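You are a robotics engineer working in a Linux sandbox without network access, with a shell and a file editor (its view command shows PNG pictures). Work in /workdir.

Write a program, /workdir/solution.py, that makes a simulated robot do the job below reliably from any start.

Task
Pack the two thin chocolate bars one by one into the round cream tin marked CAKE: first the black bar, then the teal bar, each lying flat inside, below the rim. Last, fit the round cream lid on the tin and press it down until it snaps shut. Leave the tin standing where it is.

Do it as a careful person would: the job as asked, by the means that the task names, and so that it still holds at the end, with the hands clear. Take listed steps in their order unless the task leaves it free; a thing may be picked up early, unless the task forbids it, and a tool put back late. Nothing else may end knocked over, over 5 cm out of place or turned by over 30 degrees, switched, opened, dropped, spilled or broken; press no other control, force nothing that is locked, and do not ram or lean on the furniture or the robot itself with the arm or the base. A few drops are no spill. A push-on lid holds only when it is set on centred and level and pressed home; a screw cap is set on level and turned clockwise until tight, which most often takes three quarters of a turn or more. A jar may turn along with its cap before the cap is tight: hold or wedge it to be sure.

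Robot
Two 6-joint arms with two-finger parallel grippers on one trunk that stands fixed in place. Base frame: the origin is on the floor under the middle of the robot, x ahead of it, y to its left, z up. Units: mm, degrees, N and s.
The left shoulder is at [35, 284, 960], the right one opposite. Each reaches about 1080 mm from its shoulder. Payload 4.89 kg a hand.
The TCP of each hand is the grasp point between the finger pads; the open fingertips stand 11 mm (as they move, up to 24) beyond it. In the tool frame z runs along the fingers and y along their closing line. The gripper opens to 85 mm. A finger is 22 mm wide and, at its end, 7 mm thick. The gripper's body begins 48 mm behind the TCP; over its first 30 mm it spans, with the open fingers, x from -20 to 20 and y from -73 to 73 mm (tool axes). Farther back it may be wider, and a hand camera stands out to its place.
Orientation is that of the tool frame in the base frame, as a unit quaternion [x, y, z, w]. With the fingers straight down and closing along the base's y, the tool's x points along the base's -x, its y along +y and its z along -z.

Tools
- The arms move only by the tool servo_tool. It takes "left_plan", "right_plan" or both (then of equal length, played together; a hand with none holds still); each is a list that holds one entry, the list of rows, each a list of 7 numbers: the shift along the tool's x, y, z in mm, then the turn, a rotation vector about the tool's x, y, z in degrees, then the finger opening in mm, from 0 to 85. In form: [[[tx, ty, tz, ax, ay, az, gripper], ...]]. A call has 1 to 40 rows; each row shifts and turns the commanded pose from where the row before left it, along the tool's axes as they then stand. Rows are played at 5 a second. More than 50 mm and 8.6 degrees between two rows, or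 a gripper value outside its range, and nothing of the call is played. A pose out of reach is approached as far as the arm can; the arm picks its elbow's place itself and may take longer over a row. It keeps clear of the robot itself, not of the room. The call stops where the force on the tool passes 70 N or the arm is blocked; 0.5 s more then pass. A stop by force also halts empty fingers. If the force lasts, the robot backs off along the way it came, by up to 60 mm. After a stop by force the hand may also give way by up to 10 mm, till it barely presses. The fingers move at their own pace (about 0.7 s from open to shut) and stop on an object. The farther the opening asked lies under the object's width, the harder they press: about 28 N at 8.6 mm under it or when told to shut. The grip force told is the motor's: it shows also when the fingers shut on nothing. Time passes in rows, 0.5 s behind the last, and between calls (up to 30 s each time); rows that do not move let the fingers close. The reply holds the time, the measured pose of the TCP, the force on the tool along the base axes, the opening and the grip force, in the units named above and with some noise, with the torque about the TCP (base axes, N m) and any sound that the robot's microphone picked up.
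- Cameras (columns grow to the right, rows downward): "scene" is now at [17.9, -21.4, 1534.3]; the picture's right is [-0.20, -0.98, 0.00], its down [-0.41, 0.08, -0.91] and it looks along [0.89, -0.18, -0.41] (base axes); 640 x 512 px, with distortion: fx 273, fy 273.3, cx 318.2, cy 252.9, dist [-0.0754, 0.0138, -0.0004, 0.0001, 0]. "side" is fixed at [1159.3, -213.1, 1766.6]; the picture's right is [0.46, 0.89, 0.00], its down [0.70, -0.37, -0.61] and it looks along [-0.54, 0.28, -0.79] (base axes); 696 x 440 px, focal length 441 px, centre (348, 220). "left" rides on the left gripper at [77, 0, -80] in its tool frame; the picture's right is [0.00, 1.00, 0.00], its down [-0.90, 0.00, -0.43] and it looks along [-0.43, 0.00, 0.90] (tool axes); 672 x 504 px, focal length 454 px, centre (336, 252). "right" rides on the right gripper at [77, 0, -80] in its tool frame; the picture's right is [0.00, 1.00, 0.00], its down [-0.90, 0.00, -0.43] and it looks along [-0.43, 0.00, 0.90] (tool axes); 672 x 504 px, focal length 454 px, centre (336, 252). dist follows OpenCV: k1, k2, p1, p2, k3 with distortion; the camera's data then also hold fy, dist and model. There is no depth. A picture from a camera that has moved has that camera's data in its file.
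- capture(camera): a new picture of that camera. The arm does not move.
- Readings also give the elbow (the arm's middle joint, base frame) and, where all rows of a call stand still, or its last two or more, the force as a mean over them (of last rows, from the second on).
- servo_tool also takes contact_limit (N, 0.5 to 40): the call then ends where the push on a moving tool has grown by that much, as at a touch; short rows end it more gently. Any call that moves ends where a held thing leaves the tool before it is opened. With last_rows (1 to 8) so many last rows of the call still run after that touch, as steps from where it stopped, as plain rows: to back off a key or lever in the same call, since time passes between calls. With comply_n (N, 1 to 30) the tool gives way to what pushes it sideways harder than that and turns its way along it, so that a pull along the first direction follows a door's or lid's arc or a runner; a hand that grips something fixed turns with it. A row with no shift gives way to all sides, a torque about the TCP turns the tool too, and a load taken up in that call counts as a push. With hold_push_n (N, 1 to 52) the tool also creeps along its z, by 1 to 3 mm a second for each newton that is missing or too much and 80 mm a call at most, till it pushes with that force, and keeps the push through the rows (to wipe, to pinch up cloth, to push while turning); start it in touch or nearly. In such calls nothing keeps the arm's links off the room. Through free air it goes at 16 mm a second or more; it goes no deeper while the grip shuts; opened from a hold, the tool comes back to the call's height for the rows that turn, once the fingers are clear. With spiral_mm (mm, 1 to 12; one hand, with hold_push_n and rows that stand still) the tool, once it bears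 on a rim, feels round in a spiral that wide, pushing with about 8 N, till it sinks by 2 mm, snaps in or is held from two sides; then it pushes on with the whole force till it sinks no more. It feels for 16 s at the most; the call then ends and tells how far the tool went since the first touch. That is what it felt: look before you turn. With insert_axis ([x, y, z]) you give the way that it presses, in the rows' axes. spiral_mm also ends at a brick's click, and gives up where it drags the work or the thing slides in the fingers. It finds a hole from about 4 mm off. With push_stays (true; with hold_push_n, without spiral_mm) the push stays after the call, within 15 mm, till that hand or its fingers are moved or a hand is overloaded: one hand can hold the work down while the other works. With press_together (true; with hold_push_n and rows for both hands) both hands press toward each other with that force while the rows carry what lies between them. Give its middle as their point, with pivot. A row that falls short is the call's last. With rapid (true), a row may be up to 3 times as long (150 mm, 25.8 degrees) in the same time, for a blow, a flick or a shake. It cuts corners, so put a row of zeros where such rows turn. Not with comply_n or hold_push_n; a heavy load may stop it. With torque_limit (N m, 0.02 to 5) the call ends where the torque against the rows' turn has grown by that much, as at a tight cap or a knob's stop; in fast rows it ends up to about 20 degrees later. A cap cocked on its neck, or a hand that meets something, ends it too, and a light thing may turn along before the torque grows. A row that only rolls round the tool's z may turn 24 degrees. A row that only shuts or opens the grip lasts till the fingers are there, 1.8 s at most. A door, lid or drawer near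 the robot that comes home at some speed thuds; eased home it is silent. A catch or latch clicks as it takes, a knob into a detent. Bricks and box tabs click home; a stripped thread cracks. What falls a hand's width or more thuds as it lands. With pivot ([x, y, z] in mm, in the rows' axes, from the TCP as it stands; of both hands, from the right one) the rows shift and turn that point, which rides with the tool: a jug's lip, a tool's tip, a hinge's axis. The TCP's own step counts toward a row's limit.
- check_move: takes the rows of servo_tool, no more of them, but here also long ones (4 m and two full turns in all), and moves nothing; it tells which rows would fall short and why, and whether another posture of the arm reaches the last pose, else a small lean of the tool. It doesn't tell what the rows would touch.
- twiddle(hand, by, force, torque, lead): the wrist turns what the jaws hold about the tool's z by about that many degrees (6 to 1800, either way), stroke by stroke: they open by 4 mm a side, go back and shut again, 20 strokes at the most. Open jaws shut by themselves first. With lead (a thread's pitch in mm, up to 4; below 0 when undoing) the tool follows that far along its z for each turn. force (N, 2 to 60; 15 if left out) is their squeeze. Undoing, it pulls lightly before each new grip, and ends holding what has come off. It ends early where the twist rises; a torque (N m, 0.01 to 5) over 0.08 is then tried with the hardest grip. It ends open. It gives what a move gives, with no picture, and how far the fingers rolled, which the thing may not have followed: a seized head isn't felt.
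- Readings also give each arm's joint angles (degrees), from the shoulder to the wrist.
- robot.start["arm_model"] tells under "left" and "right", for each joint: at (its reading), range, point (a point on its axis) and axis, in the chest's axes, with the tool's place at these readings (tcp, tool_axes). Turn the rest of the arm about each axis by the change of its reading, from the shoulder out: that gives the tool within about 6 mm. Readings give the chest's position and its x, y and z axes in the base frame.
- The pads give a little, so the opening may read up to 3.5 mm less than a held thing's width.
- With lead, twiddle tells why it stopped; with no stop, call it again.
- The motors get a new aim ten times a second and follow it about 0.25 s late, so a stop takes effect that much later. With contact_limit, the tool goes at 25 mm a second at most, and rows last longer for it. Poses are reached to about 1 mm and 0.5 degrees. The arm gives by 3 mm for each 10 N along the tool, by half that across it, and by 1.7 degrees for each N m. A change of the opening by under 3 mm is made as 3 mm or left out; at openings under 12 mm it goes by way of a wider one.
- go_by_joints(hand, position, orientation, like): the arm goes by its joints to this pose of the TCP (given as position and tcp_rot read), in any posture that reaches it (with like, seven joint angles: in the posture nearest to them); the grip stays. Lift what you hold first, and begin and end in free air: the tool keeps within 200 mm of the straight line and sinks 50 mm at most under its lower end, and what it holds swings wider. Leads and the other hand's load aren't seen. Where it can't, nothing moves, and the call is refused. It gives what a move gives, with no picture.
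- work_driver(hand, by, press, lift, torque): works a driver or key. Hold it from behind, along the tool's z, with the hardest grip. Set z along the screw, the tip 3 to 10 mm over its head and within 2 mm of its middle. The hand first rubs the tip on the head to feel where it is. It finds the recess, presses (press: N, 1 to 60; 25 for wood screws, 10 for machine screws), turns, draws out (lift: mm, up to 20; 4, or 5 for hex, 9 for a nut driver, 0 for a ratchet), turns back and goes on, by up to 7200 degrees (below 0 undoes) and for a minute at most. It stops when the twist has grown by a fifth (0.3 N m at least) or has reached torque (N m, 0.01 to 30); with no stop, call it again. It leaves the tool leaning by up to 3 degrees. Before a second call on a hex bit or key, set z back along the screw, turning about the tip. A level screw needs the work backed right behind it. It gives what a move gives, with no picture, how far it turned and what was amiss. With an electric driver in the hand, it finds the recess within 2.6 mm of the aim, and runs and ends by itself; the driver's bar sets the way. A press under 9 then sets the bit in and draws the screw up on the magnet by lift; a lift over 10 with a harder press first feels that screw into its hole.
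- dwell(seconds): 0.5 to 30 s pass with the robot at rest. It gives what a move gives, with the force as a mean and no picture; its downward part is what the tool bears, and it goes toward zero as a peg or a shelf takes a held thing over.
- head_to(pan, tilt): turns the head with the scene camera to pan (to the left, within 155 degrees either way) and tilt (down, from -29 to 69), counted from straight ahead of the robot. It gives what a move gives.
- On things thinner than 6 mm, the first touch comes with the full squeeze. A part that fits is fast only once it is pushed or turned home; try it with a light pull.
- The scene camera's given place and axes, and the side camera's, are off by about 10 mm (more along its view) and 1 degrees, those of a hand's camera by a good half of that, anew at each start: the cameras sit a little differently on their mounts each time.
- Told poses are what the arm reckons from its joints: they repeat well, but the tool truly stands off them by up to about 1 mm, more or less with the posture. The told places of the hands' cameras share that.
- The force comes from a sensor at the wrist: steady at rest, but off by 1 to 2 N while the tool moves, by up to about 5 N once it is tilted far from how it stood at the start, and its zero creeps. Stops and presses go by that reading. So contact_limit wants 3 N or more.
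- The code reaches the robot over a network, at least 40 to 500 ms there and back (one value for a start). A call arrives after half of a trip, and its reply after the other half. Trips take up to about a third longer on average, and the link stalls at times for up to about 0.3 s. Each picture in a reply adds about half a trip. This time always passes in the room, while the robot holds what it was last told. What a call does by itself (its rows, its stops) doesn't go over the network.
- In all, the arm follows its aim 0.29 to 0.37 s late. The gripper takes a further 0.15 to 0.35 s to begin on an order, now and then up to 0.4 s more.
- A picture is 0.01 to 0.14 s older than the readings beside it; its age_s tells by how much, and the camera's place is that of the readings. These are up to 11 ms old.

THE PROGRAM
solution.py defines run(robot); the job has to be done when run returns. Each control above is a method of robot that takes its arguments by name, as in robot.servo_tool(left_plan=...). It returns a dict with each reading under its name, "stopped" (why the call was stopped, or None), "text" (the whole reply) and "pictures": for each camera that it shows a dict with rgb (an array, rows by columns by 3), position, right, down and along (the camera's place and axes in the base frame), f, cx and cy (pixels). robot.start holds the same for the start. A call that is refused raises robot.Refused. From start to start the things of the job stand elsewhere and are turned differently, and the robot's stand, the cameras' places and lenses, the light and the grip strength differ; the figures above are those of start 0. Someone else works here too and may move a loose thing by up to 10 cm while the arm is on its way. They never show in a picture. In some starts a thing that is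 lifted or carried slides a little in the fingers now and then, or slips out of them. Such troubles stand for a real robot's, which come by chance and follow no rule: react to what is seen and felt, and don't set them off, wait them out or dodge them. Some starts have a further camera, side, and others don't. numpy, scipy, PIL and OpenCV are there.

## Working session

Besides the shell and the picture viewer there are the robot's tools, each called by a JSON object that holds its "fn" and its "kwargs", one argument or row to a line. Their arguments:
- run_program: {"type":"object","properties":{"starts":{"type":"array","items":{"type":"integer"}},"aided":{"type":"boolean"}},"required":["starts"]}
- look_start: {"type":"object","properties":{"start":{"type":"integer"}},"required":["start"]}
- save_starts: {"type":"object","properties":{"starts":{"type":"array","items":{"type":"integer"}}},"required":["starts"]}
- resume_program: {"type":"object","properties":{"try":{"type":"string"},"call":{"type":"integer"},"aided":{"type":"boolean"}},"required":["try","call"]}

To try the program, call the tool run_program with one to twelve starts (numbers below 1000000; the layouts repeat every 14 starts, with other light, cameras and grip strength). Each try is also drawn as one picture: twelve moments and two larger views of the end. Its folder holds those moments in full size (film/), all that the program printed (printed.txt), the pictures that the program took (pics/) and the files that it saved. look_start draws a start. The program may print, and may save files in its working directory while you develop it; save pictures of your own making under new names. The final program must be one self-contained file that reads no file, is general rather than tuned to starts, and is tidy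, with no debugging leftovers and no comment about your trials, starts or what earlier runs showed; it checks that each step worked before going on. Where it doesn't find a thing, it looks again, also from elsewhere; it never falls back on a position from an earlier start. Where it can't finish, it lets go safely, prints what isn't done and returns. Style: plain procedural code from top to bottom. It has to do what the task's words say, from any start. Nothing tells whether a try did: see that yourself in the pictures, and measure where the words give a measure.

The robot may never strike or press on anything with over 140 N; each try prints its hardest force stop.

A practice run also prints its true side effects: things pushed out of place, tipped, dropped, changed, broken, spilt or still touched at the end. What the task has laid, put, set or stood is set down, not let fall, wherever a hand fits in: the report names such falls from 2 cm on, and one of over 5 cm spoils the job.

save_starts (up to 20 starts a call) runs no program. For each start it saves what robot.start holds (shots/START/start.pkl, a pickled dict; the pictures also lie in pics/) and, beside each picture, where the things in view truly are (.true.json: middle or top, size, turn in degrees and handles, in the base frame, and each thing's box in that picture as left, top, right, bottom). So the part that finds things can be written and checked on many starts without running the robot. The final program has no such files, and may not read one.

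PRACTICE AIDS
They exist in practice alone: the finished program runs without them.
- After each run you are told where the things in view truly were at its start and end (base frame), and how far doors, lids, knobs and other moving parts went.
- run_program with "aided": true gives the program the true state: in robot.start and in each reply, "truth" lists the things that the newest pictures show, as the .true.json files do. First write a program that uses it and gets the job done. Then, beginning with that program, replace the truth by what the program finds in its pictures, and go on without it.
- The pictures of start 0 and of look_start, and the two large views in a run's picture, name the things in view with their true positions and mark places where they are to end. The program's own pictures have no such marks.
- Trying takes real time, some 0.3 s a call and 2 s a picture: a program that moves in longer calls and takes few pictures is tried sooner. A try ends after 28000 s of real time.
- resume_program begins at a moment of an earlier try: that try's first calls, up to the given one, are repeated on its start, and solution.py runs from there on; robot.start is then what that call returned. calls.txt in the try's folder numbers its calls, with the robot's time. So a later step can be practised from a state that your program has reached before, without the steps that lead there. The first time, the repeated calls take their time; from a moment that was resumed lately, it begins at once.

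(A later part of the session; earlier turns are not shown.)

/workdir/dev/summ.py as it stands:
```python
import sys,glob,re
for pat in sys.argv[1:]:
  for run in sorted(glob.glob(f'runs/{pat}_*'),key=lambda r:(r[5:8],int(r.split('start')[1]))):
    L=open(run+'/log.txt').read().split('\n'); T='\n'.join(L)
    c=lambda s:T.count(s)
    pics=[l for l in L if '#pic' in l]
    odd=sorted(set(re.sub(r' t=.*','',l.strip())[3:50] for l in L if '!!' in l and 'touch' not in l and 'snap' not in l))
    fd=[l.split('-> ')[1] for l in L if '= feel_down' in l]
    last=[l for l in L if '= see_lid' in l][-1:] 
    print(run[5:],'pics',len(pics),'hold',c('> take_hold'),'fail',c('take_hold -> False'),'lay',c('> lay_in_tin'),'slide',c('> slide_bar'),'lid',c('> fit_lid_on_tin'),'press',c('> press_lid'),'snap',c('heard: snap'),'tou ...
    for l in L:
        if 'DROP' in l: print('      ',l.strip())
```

{"fn": "run_program", "kwargs": {
  "starts": [0,1,2,3,4,6,7,8,9,10],
  "aided": true
}}

```text
start 0: the program ran to its end; ended at 343 s after 149 calls; force stops 0; side effects: none; picture: runs/011_start0/film.png
truly, at the start (base frame, mm): chocolate bar middle [820.0, -95.0, 887.0], turned 113.0 degrees; cake box top [809.0, 116.0, 884.0], turned 86.0 degrees; chocolate bar middle [754.0, -289.0, 887.0], turned -98.0 degrees; biscuit tin middle [809.0, 116.0, 922.0], turned 86.0 degrees
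truly, at the end (base frame, mm): chocolate bar middle [806.0, 116.0, 891.0], turned -171.0 degrees; cake box top [809.0, 116.0, 884.0], turned 86.0 degrees; chocolate bar middle [809.0, 115.0, 903.0], turned -109.0 degrees; biscuit tin middle [809.0, 116.0, 922.0], turned 86.0 degrees
truly, parts that move: baking cupboard drawer slides from 0 (shut) to 475 (open) mm: 0 at the start, 0 to 0 on the way, 0 at the end; crockery cupboard door turns from 0 (shut) to 108 (open) degrees: 0 at the start, 0 to 0 on the way, 0 at the end
Both bars lie in the tin, and the lid has snapped shut.

start 1: the program ran to its end; ended at 366 s after 166 calls; force stops 0; side effects: none; picture: runs/011_start1/film.png
truly, at the start (base frame, mm): chocolate bar middle [680.0, -207.0, 887.0], turned 91.0 degrees; cake box top [753.0, 11.0, 884.0], turned 0.0 degrees; chocolate bar middle [780.0, -300.0, 887.0], turned -90.0 degrees; biscuit tin middle [753.0, 11.0, 922.0], turned 0.0 degrees
truly, at the end (base frame, mm): chocolate bar middle [752.0, 13.0, 891.0], turned 120.0 degrees; cake box top [752.0, 12.0, 884.0], turned 0.0 degrees; chocolate bar middle [753.0, 11.0, 903.0], turned -66.0 degrees; biscuit tin middle [752.0, 12.0, 922.0], turned 0.0 degrees
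truly, parts that move: baking cupboard drawer slides from 0 (shut) to 475 (open) mm: 0 at the start, 0 to 0 on the way, 0 at the end; oven door turns from 0 (shut) to 88 (open) degrees: -0 at the start, -0 to -0 on the way, -0 at the end; crockery cupboard door turns from 0 (shut) to 108 (open) degrees: 0 at the start, 0 to 0 on the way, 0 at the end
Both bars lie in the tin, and the lid has snapped shut.

start 2: the program ran to its end; ended at 518 s after 226 calls; force stops 0; side effects: none; picture: runs/011_start2/film.png
truly, at the start (base frame, mm): chocolate bar middle [742.0, -40.0, 887.0], turned 34.0 degrees; cake box top [820.0, 150.0, 884.0], turned -90.0 degrees; chocolate bar middle [721.0, -208.0, 887.0], turned 162.0 degrees; biscuit tin middle [820.0, 150.0, 922.0], turned -90.0 degrees
truly, at the end (base frame, mm): chocolate bar middle [820.0, 152.0, 891.0], turned 14.0 degrees; cake box top [819.0, 151.0, 884.0], turned -90.0 degrees; chocolate bar middle [818.0, 152.0, 903.0], turned -169.0 degrees; biscuit tin middle [819.0, 151.0, 922.0], turned -90.0 degrees; oven glove middle [757.0, -519.0, 894.0], turned -86.0 degrees
truly, parts that move: baking cupboard drawer slides from 0 (shut) to 475 (open) mm: 0 at the start, 0 to 0 on the way, 0 at the end; crockery cupboard door turns from 0 (shut) to 108 (open) degrees: 0 at the start, 0 to 0 on the way, 0 at the end
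Both bars lie in the tin, and the lid has snapped shut.

start 3: the program ran to its end; ended at 656 s after 282 calls; force stops 0; side effects: none; picture: runs/011_start3/film.png
truly, at the start (base frame, mm): chocolate bar middle [742.0, -121.0, 887.0], turned 91.0 degrees; cake box top [753.0, 100.0, 884.0], turned 17.0 degrees; chocolate bar middle [780.0, -300.0, 887.0], turned -90.0 degrees; biscuit tin middle [753.0, 100.0, 922.0], turned 17.0 degrees; lid middle [790.0, 340.0, 897.0], turned -90.0 degrees
truly, at the end (base frame, mm): chocolate bar middle [746.0, 100.0, 891.0], turned 107.0 degrees; cake box top [745.0, 98.0, 884.0], turned 17.0 degrees; chocolate bar middle [746.0, 97.0, 903.0], turned -86.0 degrees; biscuit tin middle [745.0, 98.0, 922.0], turned 17.0 degrees
truly, parts that move: baking cupboard drawer slides from 0 (shut) to 475 (open) mm: 0 at the start, 0 to 0 on the way, 0 at the end; oven door turns from 0 (shut) to 88 (open) degrees: -0 at the start, -0 to -0 on the way, -0 at the end; crockery cupboard door turns from 0 (shut) to 108 (open) degrees: 0 at the start, 0 to 0 on the way, 0 at the end
Both bars lie in the tin, and the lid has snapped shut.

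start 4: the program ran to its end; ended at 324 s after 147 calls; force stops 0; side effects: none; picture: runs/011_start4/film.png
truly, at the start (base frame, mm): chocolate bar middle [701.0, -116.0, 887.0], turned 102.0 degrees; cake box top [744.0, 110.0, 884.0], turned 88.0 degrees; chocolate bar middle [763.0, -317.0, 887.0], turned -145.0 degrees; biscuit tin middle [744.0, 110.0, 922.0], turned 88.0 degrees
truly, at the end (base frame, mm): chocolate bar middle [744.0, 112.0, 891.0], turned 111.0 degrees; cake box top [744.0, 111.0, 884.0], turned 88.0 degrees; chocolate bar middle [743.0, 111.0, 903.0], turned -125.0 degrees; biscuit tin middle [744.0, 111.0, 922.0], turned 88.0 degrees; oven glove middle [707.0, -569.0, 894.0], turned -86.0 degrees
truly, parts that move: baking cupboard drawer slides from 0 (shut) to 475 (open) mm: 0 at the start, 0 to 0 on the way, 0 at the end; oven door turns from 0 (shut) to 88 (open) degrees: -0 at the start, -0 to -0 on the way, -0 at the end; crockery cupboard door turns from 0 (shut) to 108 (open) degrees: 0 at the start, 0 to 0 on the way, 0 at the end
Both bars lie in the tin, and the lid has snapped shut.

start 6: the program ran to its end; ended at 491 s after 217 calls; force stops 0; side effects: none; picture: runs/011_start6/film.png
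truly, at the start (base frame, mm): chocolate bar middle [684.0, -103.0, 887.0], turned -178.0 degrees; cake box top [720.0, 139.0, 884.0], turned -8.0 degrees; chocolate bar middle [747.0, -249.0, 887.0], turned -21.0 degrees; biscuit tin middle [720.0, 139.0, 922.0], turned -8.0 degrees; lid middle [740.0, 390.0, 897.0], turned -90.0 degrees
truly, at the end (base frame, mm): chocolate bar middle [718.0, 139.0, 891.0], turned -159.0 degrees; cake box top [719.0, 139.0, 884.0], turned -8.0 degrees; chocolate bar middle [719.0, 140.0, 903.0], turned 13.0 degrees; biscuit tin middle [719.0, 139.0, 922.0], turned -8.0 degrees; oven glove middle [707.0, -519.0, 894.0], turned -86.0 degrees
truly, parts that move: baking cupboard drawer slides from 0 (shut) to 475 (open) mm: 0 at the start, 0 to 0 on the way, 0 at the end; oven door turns from 0 (shut) to 88 (open) degrees: -0 at the start, -0 to -0 on the way, -0 at the end; crockery cupboard door turns from 0 (shut) to 108 (open) degrees: 0 at the start, 0 to 0 on the way, 0 at the end
Both bars lie in the tin, and the lid has snapped shut.

start 7: the program ran to its end; ended at 283 s after 155 calls; force stops 0; side effects: none; picture: runs/011_start7/film.png
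truly, at the start (base frame, mm): chocolate bar middle [800.0, -71.0, 887.0], turned 35.0 degrees; cake box top [820.0, 150.0, 884.0], turned -90.0 degrees; chocolate bar middle [813.0, -246.0, 887.0], turned 5.0 degrees; biscuit tin middle [820.0, 150.0, 922.0], turned -90.0 degrees
truly, at the end (base frame, mm): chocolate bar middle [820.0, 149.0, 891.0], turned 35.0 degrees; cake box top [819.0, 149.0, 884.0], turned -90.0 degrees; chocolate bar middle [820.0, 149.0, 903.0], turned 45.0 degrees; biscuit tin middle [819.0, 149.0, 922.0], turned -90.0 degrees; oven glove middle [756.0, -519.0, 894.0], turned -86.0 degrees
truly, parts that move: baking cupboard drawer slides from 0 (shut) to 475 (open) mm: 0 at the start, 0 to 0 on the way, 0 at the end; oven door turns from 0 (shut) to 88 (open) degrees: -0 at the start, -0 to -0 on the way, -0 at the end; crockery cupboard door turns from 0 (shut) to 108 (open) degrees: 0 at the start, 0 to 0 on the way, 0 at the end
Both bars lie in the tin, and the lid has snapped shut.

start 8: the program ran to its end; ended at 288 s after 147 calls; force stops 0; side effects: none; picture: runs/011_start8/film.png
truly, at the start (base frame, mm): chocolate bar middle [730.0, -95.0, 887.0], turned 42.0 degrees; cake box top [820.0, 100.0, 884.0], turned -90.0 degrees; chocolate bar middle [746.0, -278.0, 887.0], turned 6.0 degrees; biscuit tin middle [820.0, 100.0, 922.0], turned -90.0 degrees; lid middle [790.0, 340.0, 897.0], turned -90.0 degrees
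truly, at the end (base frame, mm): chocolate bar middle [821.0, 102.0, 891.0], turned 65.0 degrees; cake box top [820.0, 101.0, 884.0], turned -90.0 degrees; chocolate bar middle [820.0, 99.0, 903.0], turned -118.0 degrees; biscuit tin middle [820.0, 101.0, 922.0], turned -90.0 degrees
truly, parts that move: baking cupboard drawer slides from 0 (shut) to 475 (open) mm: 0 at the start, 0 to 0 on the way, 0 at the end; oven door turns from 0 (shut) to 88 (open) degrees: -0 at the start, -0 to -0 on the way, -0 at the end; crockery cupboard door turns from 0 (shut) to 108 (open) degrees: 0 at the start, 0 to 0 on the way, 0 at the end
Both bars lie in the tin, and the lid has snapped shut.

start 9: the program ran to its end; ended at 309 s after 150 calls; force stops 0; side effects: none; picture: runs/011_start9/film.png
truly, at the start (base frame, mm): chocolate bar middle [794.0, -182.0, 887.0], turned 180.0 degrees; cake box top [814.0, 49.0, 884.0], turned 80.0 degrees; chocolate bar middle [741.0, -367.0, 887.0], turned 82.0 degrees; biscuit tin middle [814.0, 49.0, 922.0], turned 80.0 degrees
truly, at the end (base frame, mm): chocolate bar middle [813.0, 49.0, 891.0], turned -173.0 degrees; cake box top [814.0, 50.0, 884.0], turned 80.0 degrees; chocolate bar middle [814.0, 50.0, 903.0], turned 86.0 degrees; biscuit tin middle [814.0, 50.0, 922.0], turned 80.0 degrees
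truly, parts that move: baking cupboard drawer slides from 0 (shut) to 475 (open) mm: 0 at the start, 0 to 0 on the way, 0 at the end; oven door turns from 0 (shut) to 88 (open) degrees: -0 at the start, -0 to -0 on the way, -0 at the end; crockery cupboard door turns from 0 (shut) to 108 (open) degrees: 0 at the start, 0 to 0 on the way, 0 at the end
Both bars lie in the tin, and the lid has snapped shut.

start 10: the program ran to its end; ended at 289 s after 106 calls; force stops 0; side effects: chocolate tipped; picture: runs/011_start10/film.png
truly, at the start (base frame, mm): chocolate bar middle [748.0, -131.0, 887.0], turned 155.0 degrees; cake box top [768.0, 67.0, 884.0], turned 100.0 degrees; chocolate bar middle [742.0, -307.0, 887.0], turned -48.0 degrees; biscuit tin middle [768.0, 67.0, 922.0], turned 100.0 degrees; lid middle [790.0, 340.0, 897.0], turned -90.0 degrees
truly, at the end (base frame, mm): chocolate bar middle [769.0, 78.0, 890.0], turned 177.0 degrees; cake box top [768.0, 67.0, 884.0], turned 100.0 degrees; chocolate bar middle [742.0, -307.0, 887.0], turned -48.0 degrees; biscuit tin middle [768.0, 67.0, 922.0], turned 100.0 degrees
truly, parts that move: baking cupboard drawer slides from 0 (shut) to 475 (open) mm: 0 at the start, 0 to 0 on the way, 0 at the end; oven door turns from 0 (shut) to 88 (open) degrees: -0 at the start, -0 to -0 on the way, -0 at the end
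Stopped, because the black bar was not found. Not done: pack the black bar, pack the teal bar, shut the lid.
```

```bash
cd /workdir; sed -i "s/'miss',\[l.split(',')\[-1\]\[:-1\] for l in L if 'fit_mount' in l\],//" dev/summ.py; python dev/summ.py 011 | cut -c1-230
```

```text
011_start0 pics 43 hold 5 fail 0 lay 4 slide 0 lid 1 press 1 snap 1 touch -4.44 None -0.20 -4.04 None 0.27 -4.30 1.06 end  967.6 1.2>t ['stopped in row 4 (left hand): it sank and bears']
       DROP black d=91 [choc rel [  5. -91.] z972 y150 t0] [lid rel [ 31. 224.] z897 y-90 t0]
       DROP teal d=91 [choc rel [-3.  0.] z891 y-171 t0] [choc rel [-2. -2.] z903 y-93 t2] [lid rel [ 31. 224.] z897 y-90 t0]
011_start1 pics 47 hold 6 fail 0 lay 5 slide 0 lid 1 press 1 snap 1 touch -3.52 -3.62 0.15 -3.52 None None -0.18 -4.96 1.30 end  967.9 0.9>t ['heard: thud', 'stopped in row 1 (right hand): the held thing l', 'stopped in row 4 (lef
       DROP black d=129 [choc rel [ -66. -183.] z887 y104 t0]
       DROP teal d=159 [choc rel [-1. -0.] z891 y120 t0] [choc rel [  15. -165.] z926 y-78 t32]
011_start2 pics 61 hold 8 fail 0 lay 5 slide 1 lid 3 press 1 snap 1 touch -4.02 -3.82 None 0.36 -4.02 -0.05 -4.02 0.26 -3.84 -4.11 -4.26 1.24 end  967.6 0.4>t ['heard: thud', 'stopped in row 4 (left hand): it sank and bears', 'sto
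       DROP black d=98 [choc rel [ -41. -165.] z887 y9 t0] [lid rel [-29. 240.] z897 y-90 t0]
       DROP teal d=143 [choc rel [1. 1.] z891 y14 t0] [choc rel [ -38. -138.] z887 y179 t0] [lid rel [-30. 240.] z897 y-90 t0]
011_start3 pics 74 hold 11 fail 0 lay 4 slide 0 lid 7 press 7 snap 8 touch -2.86 -2.96 0.36 -2.56 None -0.12 -3.87 0.28 -3.84 0.35 -4.13 -0.24 -4.16 -0.04 -3.96 0.83 -4.01 1.46 -3.92 1.51 end  966.2 1.1>t ['heard: pop', 'stopped i
       DROP black d=109 [choc rel [  56. -170.] z887 y107 t0] [lid rel [ 37. 240.] z897 y-90 t0]
       DROP teal d=72 [choc rel [1. 1.] z891 y107 t0] [choc rel [-2.  3.] z903 y-87 t2] [lid rel [ 37. 240.] z897 y-90 t0]
011_start4 pics 43 hold 5 fail 0 lay 4 slide 0 lid 1 press 1 snap 1 touch -4.06 -3.96 0.43 -3.96 None -0.68 -5.33 1.52 end  968.1 0.2>t ['stopped in row 4 (left hand): it sank and bears']
       DROP black d=103 [choc rel [ -43. -195.] z887 y103 t0] [lid rel [ -4. 229.] z897 y-90 t0]
       DROP teal d=39 [choc rel [-0.  1.] z891 y111 t0] [choc rel [-3. -2.] z903 y-125 t2] [lid rel [ -4. 230.] z897 y-90 t0]
011_start6 pics 56 hold 7 fail 0 lay 6 slide 2 lid 1 press 1 snap 1 touch -2.21 2.25 -2.11 -2.31 -0.61 -2.21 -2.31 1.75 -2.21 0.41 -2.86 3.03 end  965.6 1.2>t ['heard: thud', 'stopped in row 4 (left hand): it sank and bears', 'sto
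       DROP black d=53 [choc rel [  22. -167.] z887 y-173 t0] [lid rel [ 20. 251.] z897 y-90 t0]
       DROP teal d=167 [choc rel [-1. -2.] z891 y-159 t0] [choc rel [  11. -165.] z887 y-7 t0] [lid rel [ 20. 250.] z897 y-90 t0]
011_start7 pics 43 hold 5 fail 0 lay 4 slide 1 lid 1 press 1 snap 1 touch -3.92 0.64 -3.72 -0.36 -3.72 None -0.10 -4.37 1.53 end  967.5 0.5>t ['stopped in row 4 (left hand): it sank and bears']
       DROP black d=155 [choc rel [  -9. -150.] z887 y19 t0] [lid rel [-30. 240.] z897 y-90 t0]
       DROP teal d=91 [choc rel [1. 0.] z891 y35 t0] [choc rel [ -1. -89.] z971 y37 t1] [lid rel [-30. 240.] z897 y-90 t0]
011_start8 pics 42 hold 5 fail 0 lay 4 slide 0 lid 1 press 1 snap 1 touch -4.36 None -0.26 -4.46 -4.46 -0.49 -4.61 1.37 end  967.5 0.3>t ['stopped in row 4 (left hand): it sank and bears']
       DROP black d=94 [choc rel [2. 3.] z891 y65 t0] [lid rel [-29. 239.] z897 y-90 t0]
       DROP teal d=141 [choc rel [1. 1.] z891 y65 t0] [choc rel [ -39. -174.] z887 y-62 t0] [lid rel [-30. 239.] z897 y-90 t0]
011_start9 pics 42 hold 5 fail 0 lay 4 slide 0 lid 1 press 1 snap 1 touch -3.26 None 0.68 -3.16 -3.26 -0.62 -5.08 0.66 end  966.8 0.9>t ['stopped in row 4 (left hand): it sank and bears']
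       DROP black d=60 [choc rel [ -6. -57.] z970 y-173 t9] [lid rel [-25. 241.] z897 y-90 t0]
       DROP teal d=182 [choc rel [-2. -1.] z891 y-173 t0] [choc rel [ -29. -178.] z887 y86 t0] [lid rel [-25. 241.] z897 y-90 t0]
011_start10 pics 45 hold 1 fail 0 lay 1 slide 0 lid 0 press 0 snap 0 touch -3.37 end  []
       DROP black d=47 [choc rel [ 1. 11.] z890 y177 t178] [lid rel [ 22. 273.] z897 y-90 t0]
```

```bash
cd /workdir; sed -n '/> close_tin/,$p' runs/011_start3/log.txt | sed -E 's/\[choc [^t]*t[0-9]+\] ?//g; s/^ +//' | cut -c1-130 | grep -v "find_lid" | sed -n '24,48p';  sed -n '/> close_tin/,$p' runs/011_start3/log.txt | grep see_lid | cut -c1-90
```

```text
= see_rim 963.34 0.25 -> {rim [754.1 100.7 963.3] r97.5 s0.42}
!! heard: snap t=337.0
!! touch [1.4, -0.4, -1.3] [2.0, 4.2, -2.9] t=337.0
= feel_down left -> 0.28
> press_lid <[753.1 100.  994.9] yaw155.3 tilt-0.6>
!! the left tool went since the first touch: [-1.9, -1.8, -0.8] t=343.5
!! heard: pop t=343.5
!! stopped in row 4 (left hand): it sank and bears again, or is held from two sides; the commanded pose is now th t=343.5
!! heard: snap t=345.7
= press_lid -> True
> put_back left
= fit_lid_on_tin -> <[753.2  98.1 965.7] yaw-0.0 tilt0.4>
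#pic 46 left [bisc [751.0, 99.0, 922.0] y17 t0] [lid [751.0, 99.0, 967.0] y-90 t0]
= see_lid 878.84 -> <[754.5  97.8 965.3] yaw0.0 tilt3.3>
= plan_knob_grasp -> <[ 0.   0.  28.6] yaw155.3 tilt0.0>
#pic 47 left [bisc [751.0, 99.0, 922.0] y17 t0] [lid [751.0, 99.0, 967.0] y-90 t0]
= see_lid 878.84 -> <[752.7  98.3 965.7] yaw0.0 tilt0.4>
> take_hold left <[752.9  98.2 994.3] yaw155.3 tilt-0.4> [ 0.1 -0.   1. ] True 22
!! touch [1.4, 0.0, 1.0] [1.7, 4.1, -3.0] t=373.9
= feel_down left -> -3.84
!! heard: pop t=377.6
= take_hold -> True
> fit_lid_on_tin <[ 0.1  0.1 28.6] yaw154.9 tilt-0.3>
#pic 48 left [bisc [751.0, 99.0, 922.0] y17 t0] [lid [752.0, 99.0, 1003.0] y-90 t0]
= check_lid_hold -> <[-0.7 -0.5 28.5] yaw154.9 tilt-0.3>
    = see_lid 878.84 -> <[791.2 340.5 895. ] yaw-0.0 tilt0.0>
    = see_lid 878.84 -> <[791.2 340.1 895. ] yaw0.0 tilt0.0>
  = see_lid 878.84 -> <[791.5 340.  895.3] yaw0.0 tilt0.0>
    = see_lid 878.84 -> <[754.5  97.8 965.3] yaw0.0 tilt3.3>
  = see_lid 878.84 -> <[752.7  98.3 965.7] yaw0.0 tilt0.4>
    = see_lid 878.84 -> <[754.2  98.4 966. ] yaw0.1 tilt3.3>
  = see_lid 878.84 -> <[752.5  99.  966.5] yaw0.0 tilt0.4>
    = see_lid 878.84 -> <[750.9  97.8 966. ] yaw0.0 tilt3.5>
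  = see_lid 878.84 -> <[748.7  98.  966.6] yaw-0.0 tilt0.4>
    = see_lid 878.84 -> <[748.6  96.4 966.2] yaw0.0 tilt3.1>
  = see_lid 878.84 -> <[747.   96.6 966.4] yaw0.0 tilt0.4>
    = see_lid 878.84 -> <[748.5  96.7 966. ] yaw0.1 tilt3.5>
  = see_lid 878.84 -> <[746.5  97.4 966.4] yaw-0.0 tilt0.4>
    = see_lid 878.84 -> <[748.3  97.4 966.1] yaw0.0 tilt3.3>
  = see_lid 878.84 -> <[746.5  97.7 966.4] yaw-0.0 tilt0.4>
    = see_lid 878.84 -> <[745.1  98.3 966.2] yaw0.0 tilt1.1>
```

```bash
cd /workdir; ls; cat mk.sh; cat src/1_head.py src/2_vision.py
```

```text
__pycache__
dev
mk.sh
pics
runs
shots
solution.py
src
start0
tab.py
#!/bin/bash
# mk.sh final | dev [fault file]
cd /workdir; cat src/1_head.py src/2_vision.py src/3_arms.py src/4_bars.py src/5_lid.py > dev/v1.py
if [ "$1" = final ]; then cp dev/v1.py solution.py; else cat dev/v1.py dev/tail.py $2 > solution.py; fi
python -m py_compile solution.py && wc -l dev/v1.py
"""Packs the black and then the teal chocolate bar into the CAKE tin and snaps the lid on.

Lengths are in mm and angles in degrees. A pose is a pair (position, axes) in the base frame.
A bar's pose lies in the middle of its upper face, x along the bar and z out of that face; the
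lid's pose lies in the middle of its top; the tin is known by the middle of its rim.
Everything is found with the hand cameras, which are first calibrated on the tin's rim.
"""
import itertools
import re

import cv2
import numpy as np
from scipy.optimize import least_squares
from scipy.spatial.transform import Rotation

UP = np.array([0.0, 0.0, 1.0])

# The robot.
ARM_BASE = {"right": np.array([60.0, -420.0, 960.0]), "left": np.array([60.0, 420.0, 960.0])}
SIDE = {"right": 1, "left": -1}
OTHER = {"right": "left", "left": "right"}
CAMERA_IN_TOOL = np.array([77.0, 0.0, -80.0])
CAMERA_LEAN = 25.5
ARM_LENGTH = 806
WRIST_ROLL = 173.5
OPEN = 85
FINGER_HALF_WIDTH = 11

# The things. The usual worktop height only serves to begin the search; then it is measured.
USUAL_WORKTOP = 880
TIN_RADIUS, TIN_HEIGHT, TIN_FLOOR = 97.5, 84.5, 4
BAR_LENGTH, BAR_WIDTH, BAR_THICKNESS = 165, 76, 13
LID_RADIUS, LID_SKIRT, LID_SHOULDER, LID_DOME, LID_OVER_RIM = 100.2, 15, 3.5, 3.5, 3
KNOB_WIDTH, KNOB_HEIGHT = 22, 13

# The wrapper's print in the bar's frame: the gold stripe and the blocks of white text.
STRIPE_Y = -31.4
LABEL = (-25.6, 14.9, -25, -18)
TEXT_BLOCKS = [(-52, 15, 13, 23), (-26, -9, -2.5, 6), (-37, 1, -13.5, -5), (-56, -39, -25, -18), LABEL]


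class GiveUp(Exception):
    """The job cannot be finished."""


# ---------------------------------------------------------------- geometry

def towards(azimuth):
    a = np.radians(azimuth)
    return np.stack([np.cos(a), np.sin(a), 0 * a], axis=-1)


def heading(vector):
    return np.degrees(np.arctan2(vector[1], vector[0]))


def turn(axis, degrees):
    return Rotation.from_rotvec(np.asarray(axis) * np.radians(degrees)).as_matrix()


def rotation_between(axes, other):
    return np.degrees(Rotation.from_matrix(axes.T @ other).as_rotvec())


def tilt_of(pose):
    return np.degrees(np.arccos(np.clip(pose[1][2, 2], -1, 1)))


def levelled(axes):
    """These axes, turned the shortest way so that their z points up."""
    return turn(towards(heading(axes[:, 2]) + 90), -tilt_of((None, axes))) @ axes


def apart(a, b):
    """Horizontal distance."""
    return np.linalg.norm((a - b)[..., :2], axis=-1)


def shifted(pose, by):
    return pose[0] + by, pose[1]


def at_height(pose, z):
    return shifted(pose, (z - pose[0][2]) * UP)


def near(pose, other, distance, angle):
    return (np.linalg.norm(pose[0] - other[0]) < distance
            and np.linalg.norm(rotation_between(pose[1], other[1])) < angle)


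def compose(pose, local):
    return pose[0] + pose[1] @ local[0], pose[1] @ local[1]


def inverse(pose):
    return -pose[1].T @ pose[0], pose[1].T


def place_points(pose, points):
    return pose[0] + points @ pose[1].T


def tool_axes(azimuth, tilt):
    """Fingers down, the camera on the side of the azimuth, the fingertips swung that way by tilt."""
    return turn(UP, azimuth) @ turn([0, 1, 0], -tilt) @ np.diag([1.0, -1.0, -1.0])


# ---------------------------------------------------------------- pictures

def camera_of(picture, mount):
    """The camera of a picture, corrected by the shift and turn of its mount."""
    axes = np.column_stack([picture[key] for key in ("right", "down", "along")])
    return {"position": picture["position"] + axes @ mount[:3], "axes": axes @ turn(mount[3:6], 1),
            "f": picture["f"], "centre": np.array([picture["cx"], picture["cy"]]) - 0.5,
            "rgb": picture["rgb"], "picture": picture}


def project(cam, points):
    q = (points - cam["position"]) @ cam["axes"]
    return cam["centre"] + cam["f"] * q[..., :2] / np.maximum(q[..., 2:], 1.0)


def on_plane(cam, pixels, point, normal=UP):
    q = (pixels - cam["centre"]) / cam["f"]
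    rays = np.concatenate([q, np.ones_like(q[..., :1])], axis=-1) @ cam["axes"].T
    return cam["position"] + rays * (((point - cam["position"]) @ normal) / (rays @ normal))[..., None]


def sample(image, pixels):
    """The image's values at a grid of pixels; NaN outside the picture."""
    at = np.clip(pixels, -1e4, 1e4).astype(np.float32)
    return cv2.remap(image, at[..., 0], at[..., 1], cv2.INTER_CUBIC,
                     borderMode=cv2.BORDER_CONSTANT, borderValue=(np.nan,) * 3)


def brightness(cam, blur=0.6):
    return cv2.GaussianBlur(cam["rgb"].astype(np.float32).mean(axis=2), (0, 0), blur)


def yellowness(cam):
    rgb = cv2.GaussianBlur(cam["rgb"].astype(np.float32), (0, 0), 0.7)
    return rgb[..., 0] - rgb[..., 2]


def level_grid(cam, z, pitch):
    """A grid of points on the level z that covers what the camera sees of it."""
    rows, columns = cam["rgb"].shape[:2]
    corners = on_plane(cam, np.array([[0, 0], [columns, 0], [0, rows], [columns, rows]]), z * UP)
    low = np.clip(corners.min(axis=0), cam["position"] - 600, cam["position"] - 50)
    high = np.clip(corners.max(axis=0), cam["position"] + 50, cam["position"] + 600)
    x, y = np.meshgrid(np.arange(low[0], high[0], pitch), np.arange(low[1], high[1], pitch))
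    return np.dstack([x, y, np.full_like(x, z)])


def correlate(image, kernel):
    return cv2.filter2D(image.astype(np.float32), -1, kernel.astype(np.float32), borderType=cv2.BORDER_CONSTANT)


def best_cells(score, count, spacing):
    cells = []
    for _ in range(count):
        cells.append(np.unravel_index(score.argmax(), score.shape))
        cv2.circle(score, (int(cells[-1][1]), int(cells[-1][0])), spacing, 0, -1)
    return cells


def peaks(response, offsets):
    """For each row of the response: the offset at which it peaks, and the peak's height."""
    response = np.nan_to_num(response)
    k = response[:, 1:-1].argmax(axis=1) + 1
    a, b, c = (response[np.arange(len(k)), k + i] for i in (-1, 0, 1))
    shift = np.clip(0.5 * (a - c) / np.minimum(a - 2 * b + c, -1e-6), -1, 1)
    return offsets[k] + shift * (offsets[1] - offsets[0]), b


def ridge(middle, one_side, other_side):
    return middle - (one_side + other_side) / 2 - np.abs(one_side - other_side) / 4


# ---------------------------------------------------------------- seeing the tin

def circle_guesses(cam, z, radius):
    """Centres on the level z round which many edges run at this radius."""
    pitch = 1.5
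    grid = level_grid(cam, z, pitch)
    gy, gx = np.nan_to_num(np.gradient(sample(np.sqrt(brightness(cam, 0.7)), project(cam, grid))))
    edges = (gx + 1j * gy) ** 2 / (gx ** 2 + gy ** 2 + 0.3 ** 2)
    steps = np.arange(-int(radius / pitch) - 6, int(radius / pitch) + 7) * pitch
    plane = steps[None, :] + 1j * steps[:, None]
    ring = np.exp(-((np.abs(plane) - radius) / 2.5) ** 2 + 2j * np.angle(plane))
    score = correlate(edges.real, ring.real) + correlate(edges.imag, ring.imag)
    return [grid[cell] for cell in best_cells(score, 2, 8)]


def fit_rim(cam, centre, radius, free_radius):
    """Fits a level circle to the thin bright line of the rim, beginning at a guess."""
    image, spokes = brightness(cam), towards(np.arange(0, 360, 2.0))
    model = np.column_stack([spokes[:, :2], np.full(len(spokes), float(free_radius))])
    chance = np.random.default_rng(0)
    for width in (8, 2.5, 1.5):
        offsets = np.arange(-width, width + 0.1, 0.2)
        at = project(cam, centre + spokes[:, None] * (radius + offsets)[:, None])
        across = at[:, -1] - at[:, 0]
        half_line = 1.3 + 0.6 * cam["f"] / np.linalg.norm(cam["position"] - centre)
        across *= half_line / (np.linalg.norm(across, axis=1, keepdims=True) + 1e-9)
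        found, strength = peaks(ridge(*(sample(image, at + s * across[:, None]) for s in (0, -1, 1))), offsets)
        good = strength > 6
        if good.sum() < 30:
            return None
        trios = chance.choice(np.flatnonzero(good), (300, 3))
        circles = (np.linalg.pinv(model[trios]) @ found[trios][..., None])[..., 0]
        agree = (np.abs(circles @ model.T - found) < max(0.6, 0.12 * width)) & good
        good = agree[agree.sum(axis=1).argmax()]
        pixels = project(cam, (centre + spokes * (radius + found)[:, None])[good])
        step = np.linalg.lstsq(model[good], found[good], rcond=None)[0]
        centre, radius = centre + [step[0], step[1], 0], radius + step[2]
    return {"centre": centre, "radius": radius, "share": good.mean(), "pixels": pixels}


def see_rim(cam, z, least_share, rough=False):
    """The rim on the level z. While the camera is only roughly known, it may look larger or smaller."""
    radii = TIN_RADIUS * np.array([0.93, 1.0, 1.07] if rough else [1.0])
    fits = [fit_rim(cam, guess, r, rough) for r in radii for guess in circle_guesses(cam, z, r)]
    fits = [fit for fit in fits if fit and fit["share"] >= least_share and abs(fit["radius"] - TIN_RADIUS) < 11]
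    return max(fits, key=lambda fit: fit["share"], default=None)


def fit_mount(pictures, mount, tin, level_known=False):
    """The camera's mount and the tin's place that best explain the rim in all pictures, and the misfit."""
    rims = [(picture, see_rim(camera_of(picture, mount), tin[2], 0.45, rough=True)) for picture in pictures]
    rims = [(picture, rim["pixels"]) for picture, rim in rims if rim and apart(rim["centre"], tin) < 30]
    if len(rims) < 4:
        return mount, tin, np.inf

    def misses(x):
        return [apart(on_plane(camera_of(picture, x[:6]), pixels, x[6:]), x[6:]) - TIN_RADIUS for picture, pixels in rims]

    def cost(x):
        weighted = [miss * 10 / np.sqrt(len(miss)) for miss in misses(x)]
        return np.concatenate(weighted + [x[:3] / 6, x[3:6] / 0.6, [100 * level_known * (x[8] - tin[2])]])

    x = least_squares(cost, np.r_[mount, tin], loss="cauchy", f_scale=0.3, x_scale="jac").x
    return x[:6], x[6:], np.percentile(np.abs(np.concatenate(misses(x))), 85)


# ---------------------------------------------------------------- seeing the bars

def on_bar(cam, image, bar, x, y, z=0.0):
    return sample(image, project(cam, place_points(bar, np.stack(np.broadcast_arrays(x, y, z), axis=-1))))


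def colour_of(cam, bar):
    rgb = on_bar(cam, cam["rgb"].astype(np.float32), bar, np.arange(-60, 61, 4)[:, None], np.arange(-27, 34, 4))
    red, green, _ = rgb[np.isfinite(rgb).all(axis=2)].T
    return "teal" if np.sum(green - red > 8 + 0.1 * green) > 0.12 * len(green) else "black"


def bar_guesses(cam, z):
    """Poses on the level z at which a gold stripe runs beside white text as it does on the wrapper."""
    grid = level_grid(cam, z, 1.0)
    at, maps = project(cam, grid), []
    for image, size, full in ((yellowness(cam), 7, 60), (brightness(cam), 9, 50)):
        disc = cv2.getStructuringElement(cv2.MORPH_ELLIPSE, (size, size))
        thin = cv2.morphologyEx(np.nan_to_num(sample(image, at)), cv2.MORPH_TOPHAT, disc)
        maps.append(cv2.GaussianBlur(np.clip(thin / full, 0, 1), (0, 0), 1.5)[::2, ::2])
    x, y = np.meshgrid(np.arange(-80, 81, 2.0), np.arange(-80, 81, 2.0))
    off = np.abs(y - STRIPE_Y)
    stripe = (np.abs(x) < 62) * (np.exp(-(off / 2) ** 2) - 0.5 * np.exp(-((off - 6) / 2) ** 2))
    text = sum((x >= a) & (x <= b) & (y >= c) & (y <= d) for a, b, c, d in TEXT_BLOCKS) > 0
    blank = (correlate(text, np.ones((3, 3))) < 0.5) & (np.abs(x + 19) < 43) & (np.abs(y - 3) < 30)
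    kernels = [stripe / stripe.clip(0).sum(), text / text.sum() - blank / blank.sum()]
    best, yaws = np.zeros(maps[0].shape), np.zeros(maps[0].shape)
    for yaw in range(0, 360, 4):
        spin = cv2.getRotationMatrix2D((40, 40), -yaw, 1)
        a, b = (correlate(m, cv2.warpAffine(k, spin, (81, 81))).clip(0) for m, k in zip(maps, kernels))
        yaws[a * b > best] = yaw
        best = np.maximum(best, a * b)
    return [(grid[::2, ::2][cell], turn(UP, yaws[cell]))
            for cell in best_cells(best.copy(), 4, 25) if best[cell] > 0.04]


def fit_flat_bar(cam, bar):
    """Refines a guess by the line of the stripe and the ends of stripe and label; None if they are not there."""
    yellow, white, x = yellowness(cam), brightness(cam), np.arange(-56, 57, 2.0)
    ends = [(white, LABEL[0], -21.5, 0, 2.5, 1), (white, LABEL[1], -21.5, 0, 2.5, -1),
            (yellow, -BAR_LENGTH / 2, -28.6, -6.5, 0.8, 1), (yellow, BAR_LENGTH / 2, -28.6, -6.5, 0.8, -1)]
    for width in (6, 2):
        offsets = np.arange(-width, width + 0.1, 0.2)
        lines = (on_bar(cam, yellow, bar, x[:, None], STRIPE_Y + offsets + s) for s in (0, -2.6, 2.6))
        found, strength = peaks(ridge(*lines), offsets)
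        good = strength > 15
        if good.sum() < 15:
            return None
        shift, slope = least_squares(lambda p: (p[0] + p[1] * x - found)[good], [np.median(found[good]), 0],
                                     loss="cauchy", f_scale=0.3).x
        good &= np.abs(shift + slope * x - found) < 0.6
        bar = compose(bar, (np.array([STRIPE_Y * slope, shift, 0]), turn(UP, np.degrees(slope))))
        offsets, steps = np.arange(-width - 1, width + 1.1, 0.2), 0
        for image, end, y, z, half, sign in ends:
            across = y + np.linspace(-half, half, 5)[:, None]
            a, b = (on_bar(cam, image, bar, end + offsets + s, across, z).mean(axis=0) for s in (-0.7, 0.7))
            steps = steps + np.tanh(np.nan_to_num(sign * (b - a)) / 100)
        found, strength = peaks(steps[None], offsets)
        bar = shifted(bar, bar[1][:, 0] * found[0])
    return bar if good.mean() > 0.5 and strength[0] > 1.05 else None


def see_flat_bar(cam, colour, z):
    fits = (fit_flat_bar(cam, guess) for guess in bar_guesses(cam, z))
    return next((bar for bar in fits if bar and colour_of(cam, bar) == colour), None)


def features(cam):
    image = np.sqrt(255 * brightness(cam, 0.5)).astype(np.uint8)
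    points, descriptors = cv2.SIFT_create(contrastThreshold=0.02).detectAndCompute(image, None)
    return np.array([point.pt for point in points]).reshape(-1, 2) - 0.25, descriptors


def learn_print(cam, bar):
    """The features of the wrapper's print, with their places in the bar's frame."""
    pixels, descriptors = features(cam)
    local = place_points(inverse(bar), on_plane(cam, pixels, bar[0]))
    keep = (np.abs(local[:, 0]) < 61) & (np.abs(local[:, 1]) < 28)
    return local[keep] * [1, 1, 0], descriptors[keep]


def see_print(cam, colour, learned):
    """The bar in any pose, recognised by its learned print."""
    pixels, descriptors = features(cam)
    if len(pixels) < 10:
        return None
    matches = cv2.BFMatcher().knnMatch(learned[1], descriptors, k=2)
    pairs = np.array([(m.queryIdx, m.trainIdx) for m, n in matches if m.distance < 0.8 * n.distance])
    if len(pairs) < 12:
        return None
    local, pixels = learned[0][pairs[:, 0]], pixels[pairs[:, 1]]
    mapping, agree = cv2.findHomography(local[:, :2], pixels, cv2.RANSAC, 2.5)
    if mapping is None or agree.sum() < 12:
        return None
    local, pixels = local[agree.ravel() > 0], pixels[agree.ravel() > 0]
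    lens = np.array([[cam["f"], 0, cam["centre"][0]], [0, cam["f"], cam["centre"][1]], [0, 0, 1]])
    solved, spin, shift = cv2.solvePnP(local, pixels, lens, None, flags=cv2.SOLVEPNP_IPPE)
    if not solved or not np.isfinite(spin).all():
        return None
    spin, shift = cv2.solvePnPRefineLM(local, pixels, lens, None, spin, shift)
    axes = Rotation.from_matrix(cam["axes"] @ cv2.Rodrigues(spin)[0]).as_matrix()
    bar = cam["position"] + cam["axes"] @ shift.ravel(), axes
    miss = np.sqrt(np.mean((project(cam, place_points(bar, local)) - pixels) ** 2))
    return bar if miss < 1.5 and local[:, :2].std(axis=0).min() > 3 and colour_of(cam, bar) == colour else None


# ---------------------------------------------------------------- seeing the lid

def knob_pixels(cam):
    """The middles of small round islands in large, bright, plain areas."""
    image = brightness(cam, 1.0)
    slope = np.hypot(*np.gradient(image))
    plain = cv2.erode(((image > 60) & (slope < 0.04 * image)).astype(np.uint8), np.ones((3, 3)))
    contours, family = cv2.findContours(plain, cv2.RETR_CCOMP, cv2.CHAIN_APPROX_NONE)
    knobs = []
    for contour, (_, _, _, parent) in zip(contours, family[0] if contours else []):
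        area, (middle, radius) = cv2.contourArea(contour), cv2.minEnclosingCircle(contour)
        if parent >= 0 and 7 < radius < 70 and area > 1.6 * radius ** 2 and cv2.contourArea(contours[parent]) > 12 * area:
            knobs.append(np.array(middle))
    return knobs[:4]


def lid_outline(cam, lid, spokes, offsets):
    """Points across the lid's outline: on its rounded shoulder, or at its skirt's foot where that shows."""
    out, eye = spokes @ lid[1].T, cam["position"] - lid[0]
    slant = np.arctan2(LID_RADIUS - out @ eye, lid[1][:, 2] @ eye)
    drop = np.where(slant < 0, LID_SKIRT, LID_SHOULDER * (1 - np.tan(slant / 2)))
    return lid[0] + out[:, None] * (LID_RADIUS + offsets)[:, None] - drop[:, None, None] * lid[1][:, 2], drop


def lid_guess(cam, knob, worktop):
    """The height and tilt at which a lid round this knob fits the picture best."""
    image, spokes = np.log(brightness(cam, 1.5) + 10), towards(np.arange(0, 360, 8.0))
    tilts = [np.eye(3)] + [turn(towards(a), t) for t in (10, 20, 30, 40) for a in range(0, 360, 30)]
    knobs = [on_plane(cam, knob, (worktop + height) * UP) for height in range(15, 150, 7)]
    lids = [(point - KNOB_HEIGHT * axes[:, 2], axes) for point in knobs for axes in tilts]
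    outlines = np.array([lid_outline(cam, lid, spokes, np.array([-3.0, 3.0]))[0] for lid in lids])
    inside, outside = (sample(image, project(cam, outlines[:, :, side])) for side in (0, 1))
    return lids[np.nan_to_num(inside - outside).clip(0, 0.6).sum(axis=1).argmax()]


def fit_lid(cam, lid, least_share, knob=None, level=False):
    """Fits the lid's pose to its outline, beginning at a guess; None if too little of the outline is there."""
    image, spokes = brightness(cam), towards(np.arange(0, 360, 1.0))
    for width in (12, 6, 3, 1.5):
        offsets = np.arange(-width, width + 0.1, 0.2)
        inside, outside = (sample(image, project(cam, lid_outline(cam, lid, spokes, offsets + s)[0])) for s in (-0.7, 0.7))
        found, strength = peaks(inside - outside, offsets)
        good = strength > 20
        if good.mean() < least_share:
            return None
        middle, drop = lid_outline(cam, lid, spokes[good], np.zeros(1))
        pixels = project(cam, middle[:, 0] + found[good, None] * (spokes[good] @ lid[1].T))

        def moved(x):
            return lid[0] + x[:3], turn([x[3], x[4], 0], 0 if level else 1) @ lid[1]

        def misses(x):
            centre, normal = moved(x)[0], moved(x)[1][:, 2]
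            centres = centre - drop[:, None] * normal
            edge = np.linalg.norm(on_plane(cam, pixels, centres, normal) - centres, axis=1) - LID_RADIUS
            top = centre + KNOB_HEIGHT * normal
            return np.r_[edge, [] if knob is None else (on_plane(cam, knob, top, normal) - top) / 2, x / 20]

        result = least_squares(misses, np.zeros(5), loss="cauchy", f_scale=0.15 * width)
        lid, support = moved(result.x), np.sum(np.abs(result.fun[:good.sum()]) < 0.7)
    return lid if support >= least_share * len(spokes) else None


def see_lid(cam, worktop):
    for knob in knob_pixels(cam):
        lid = fit_lid(cam, lid_guess(cam, knob, worktop), 0.4, knob)
        if lid and tilt_of(lid) < 4 and lid[0][2] < worktop + 30:
            lid = fit_lid(cam, (lid[0], levelled(lid[1])), 0.4, level=True)
        if lid:
            return lid
    return None
```

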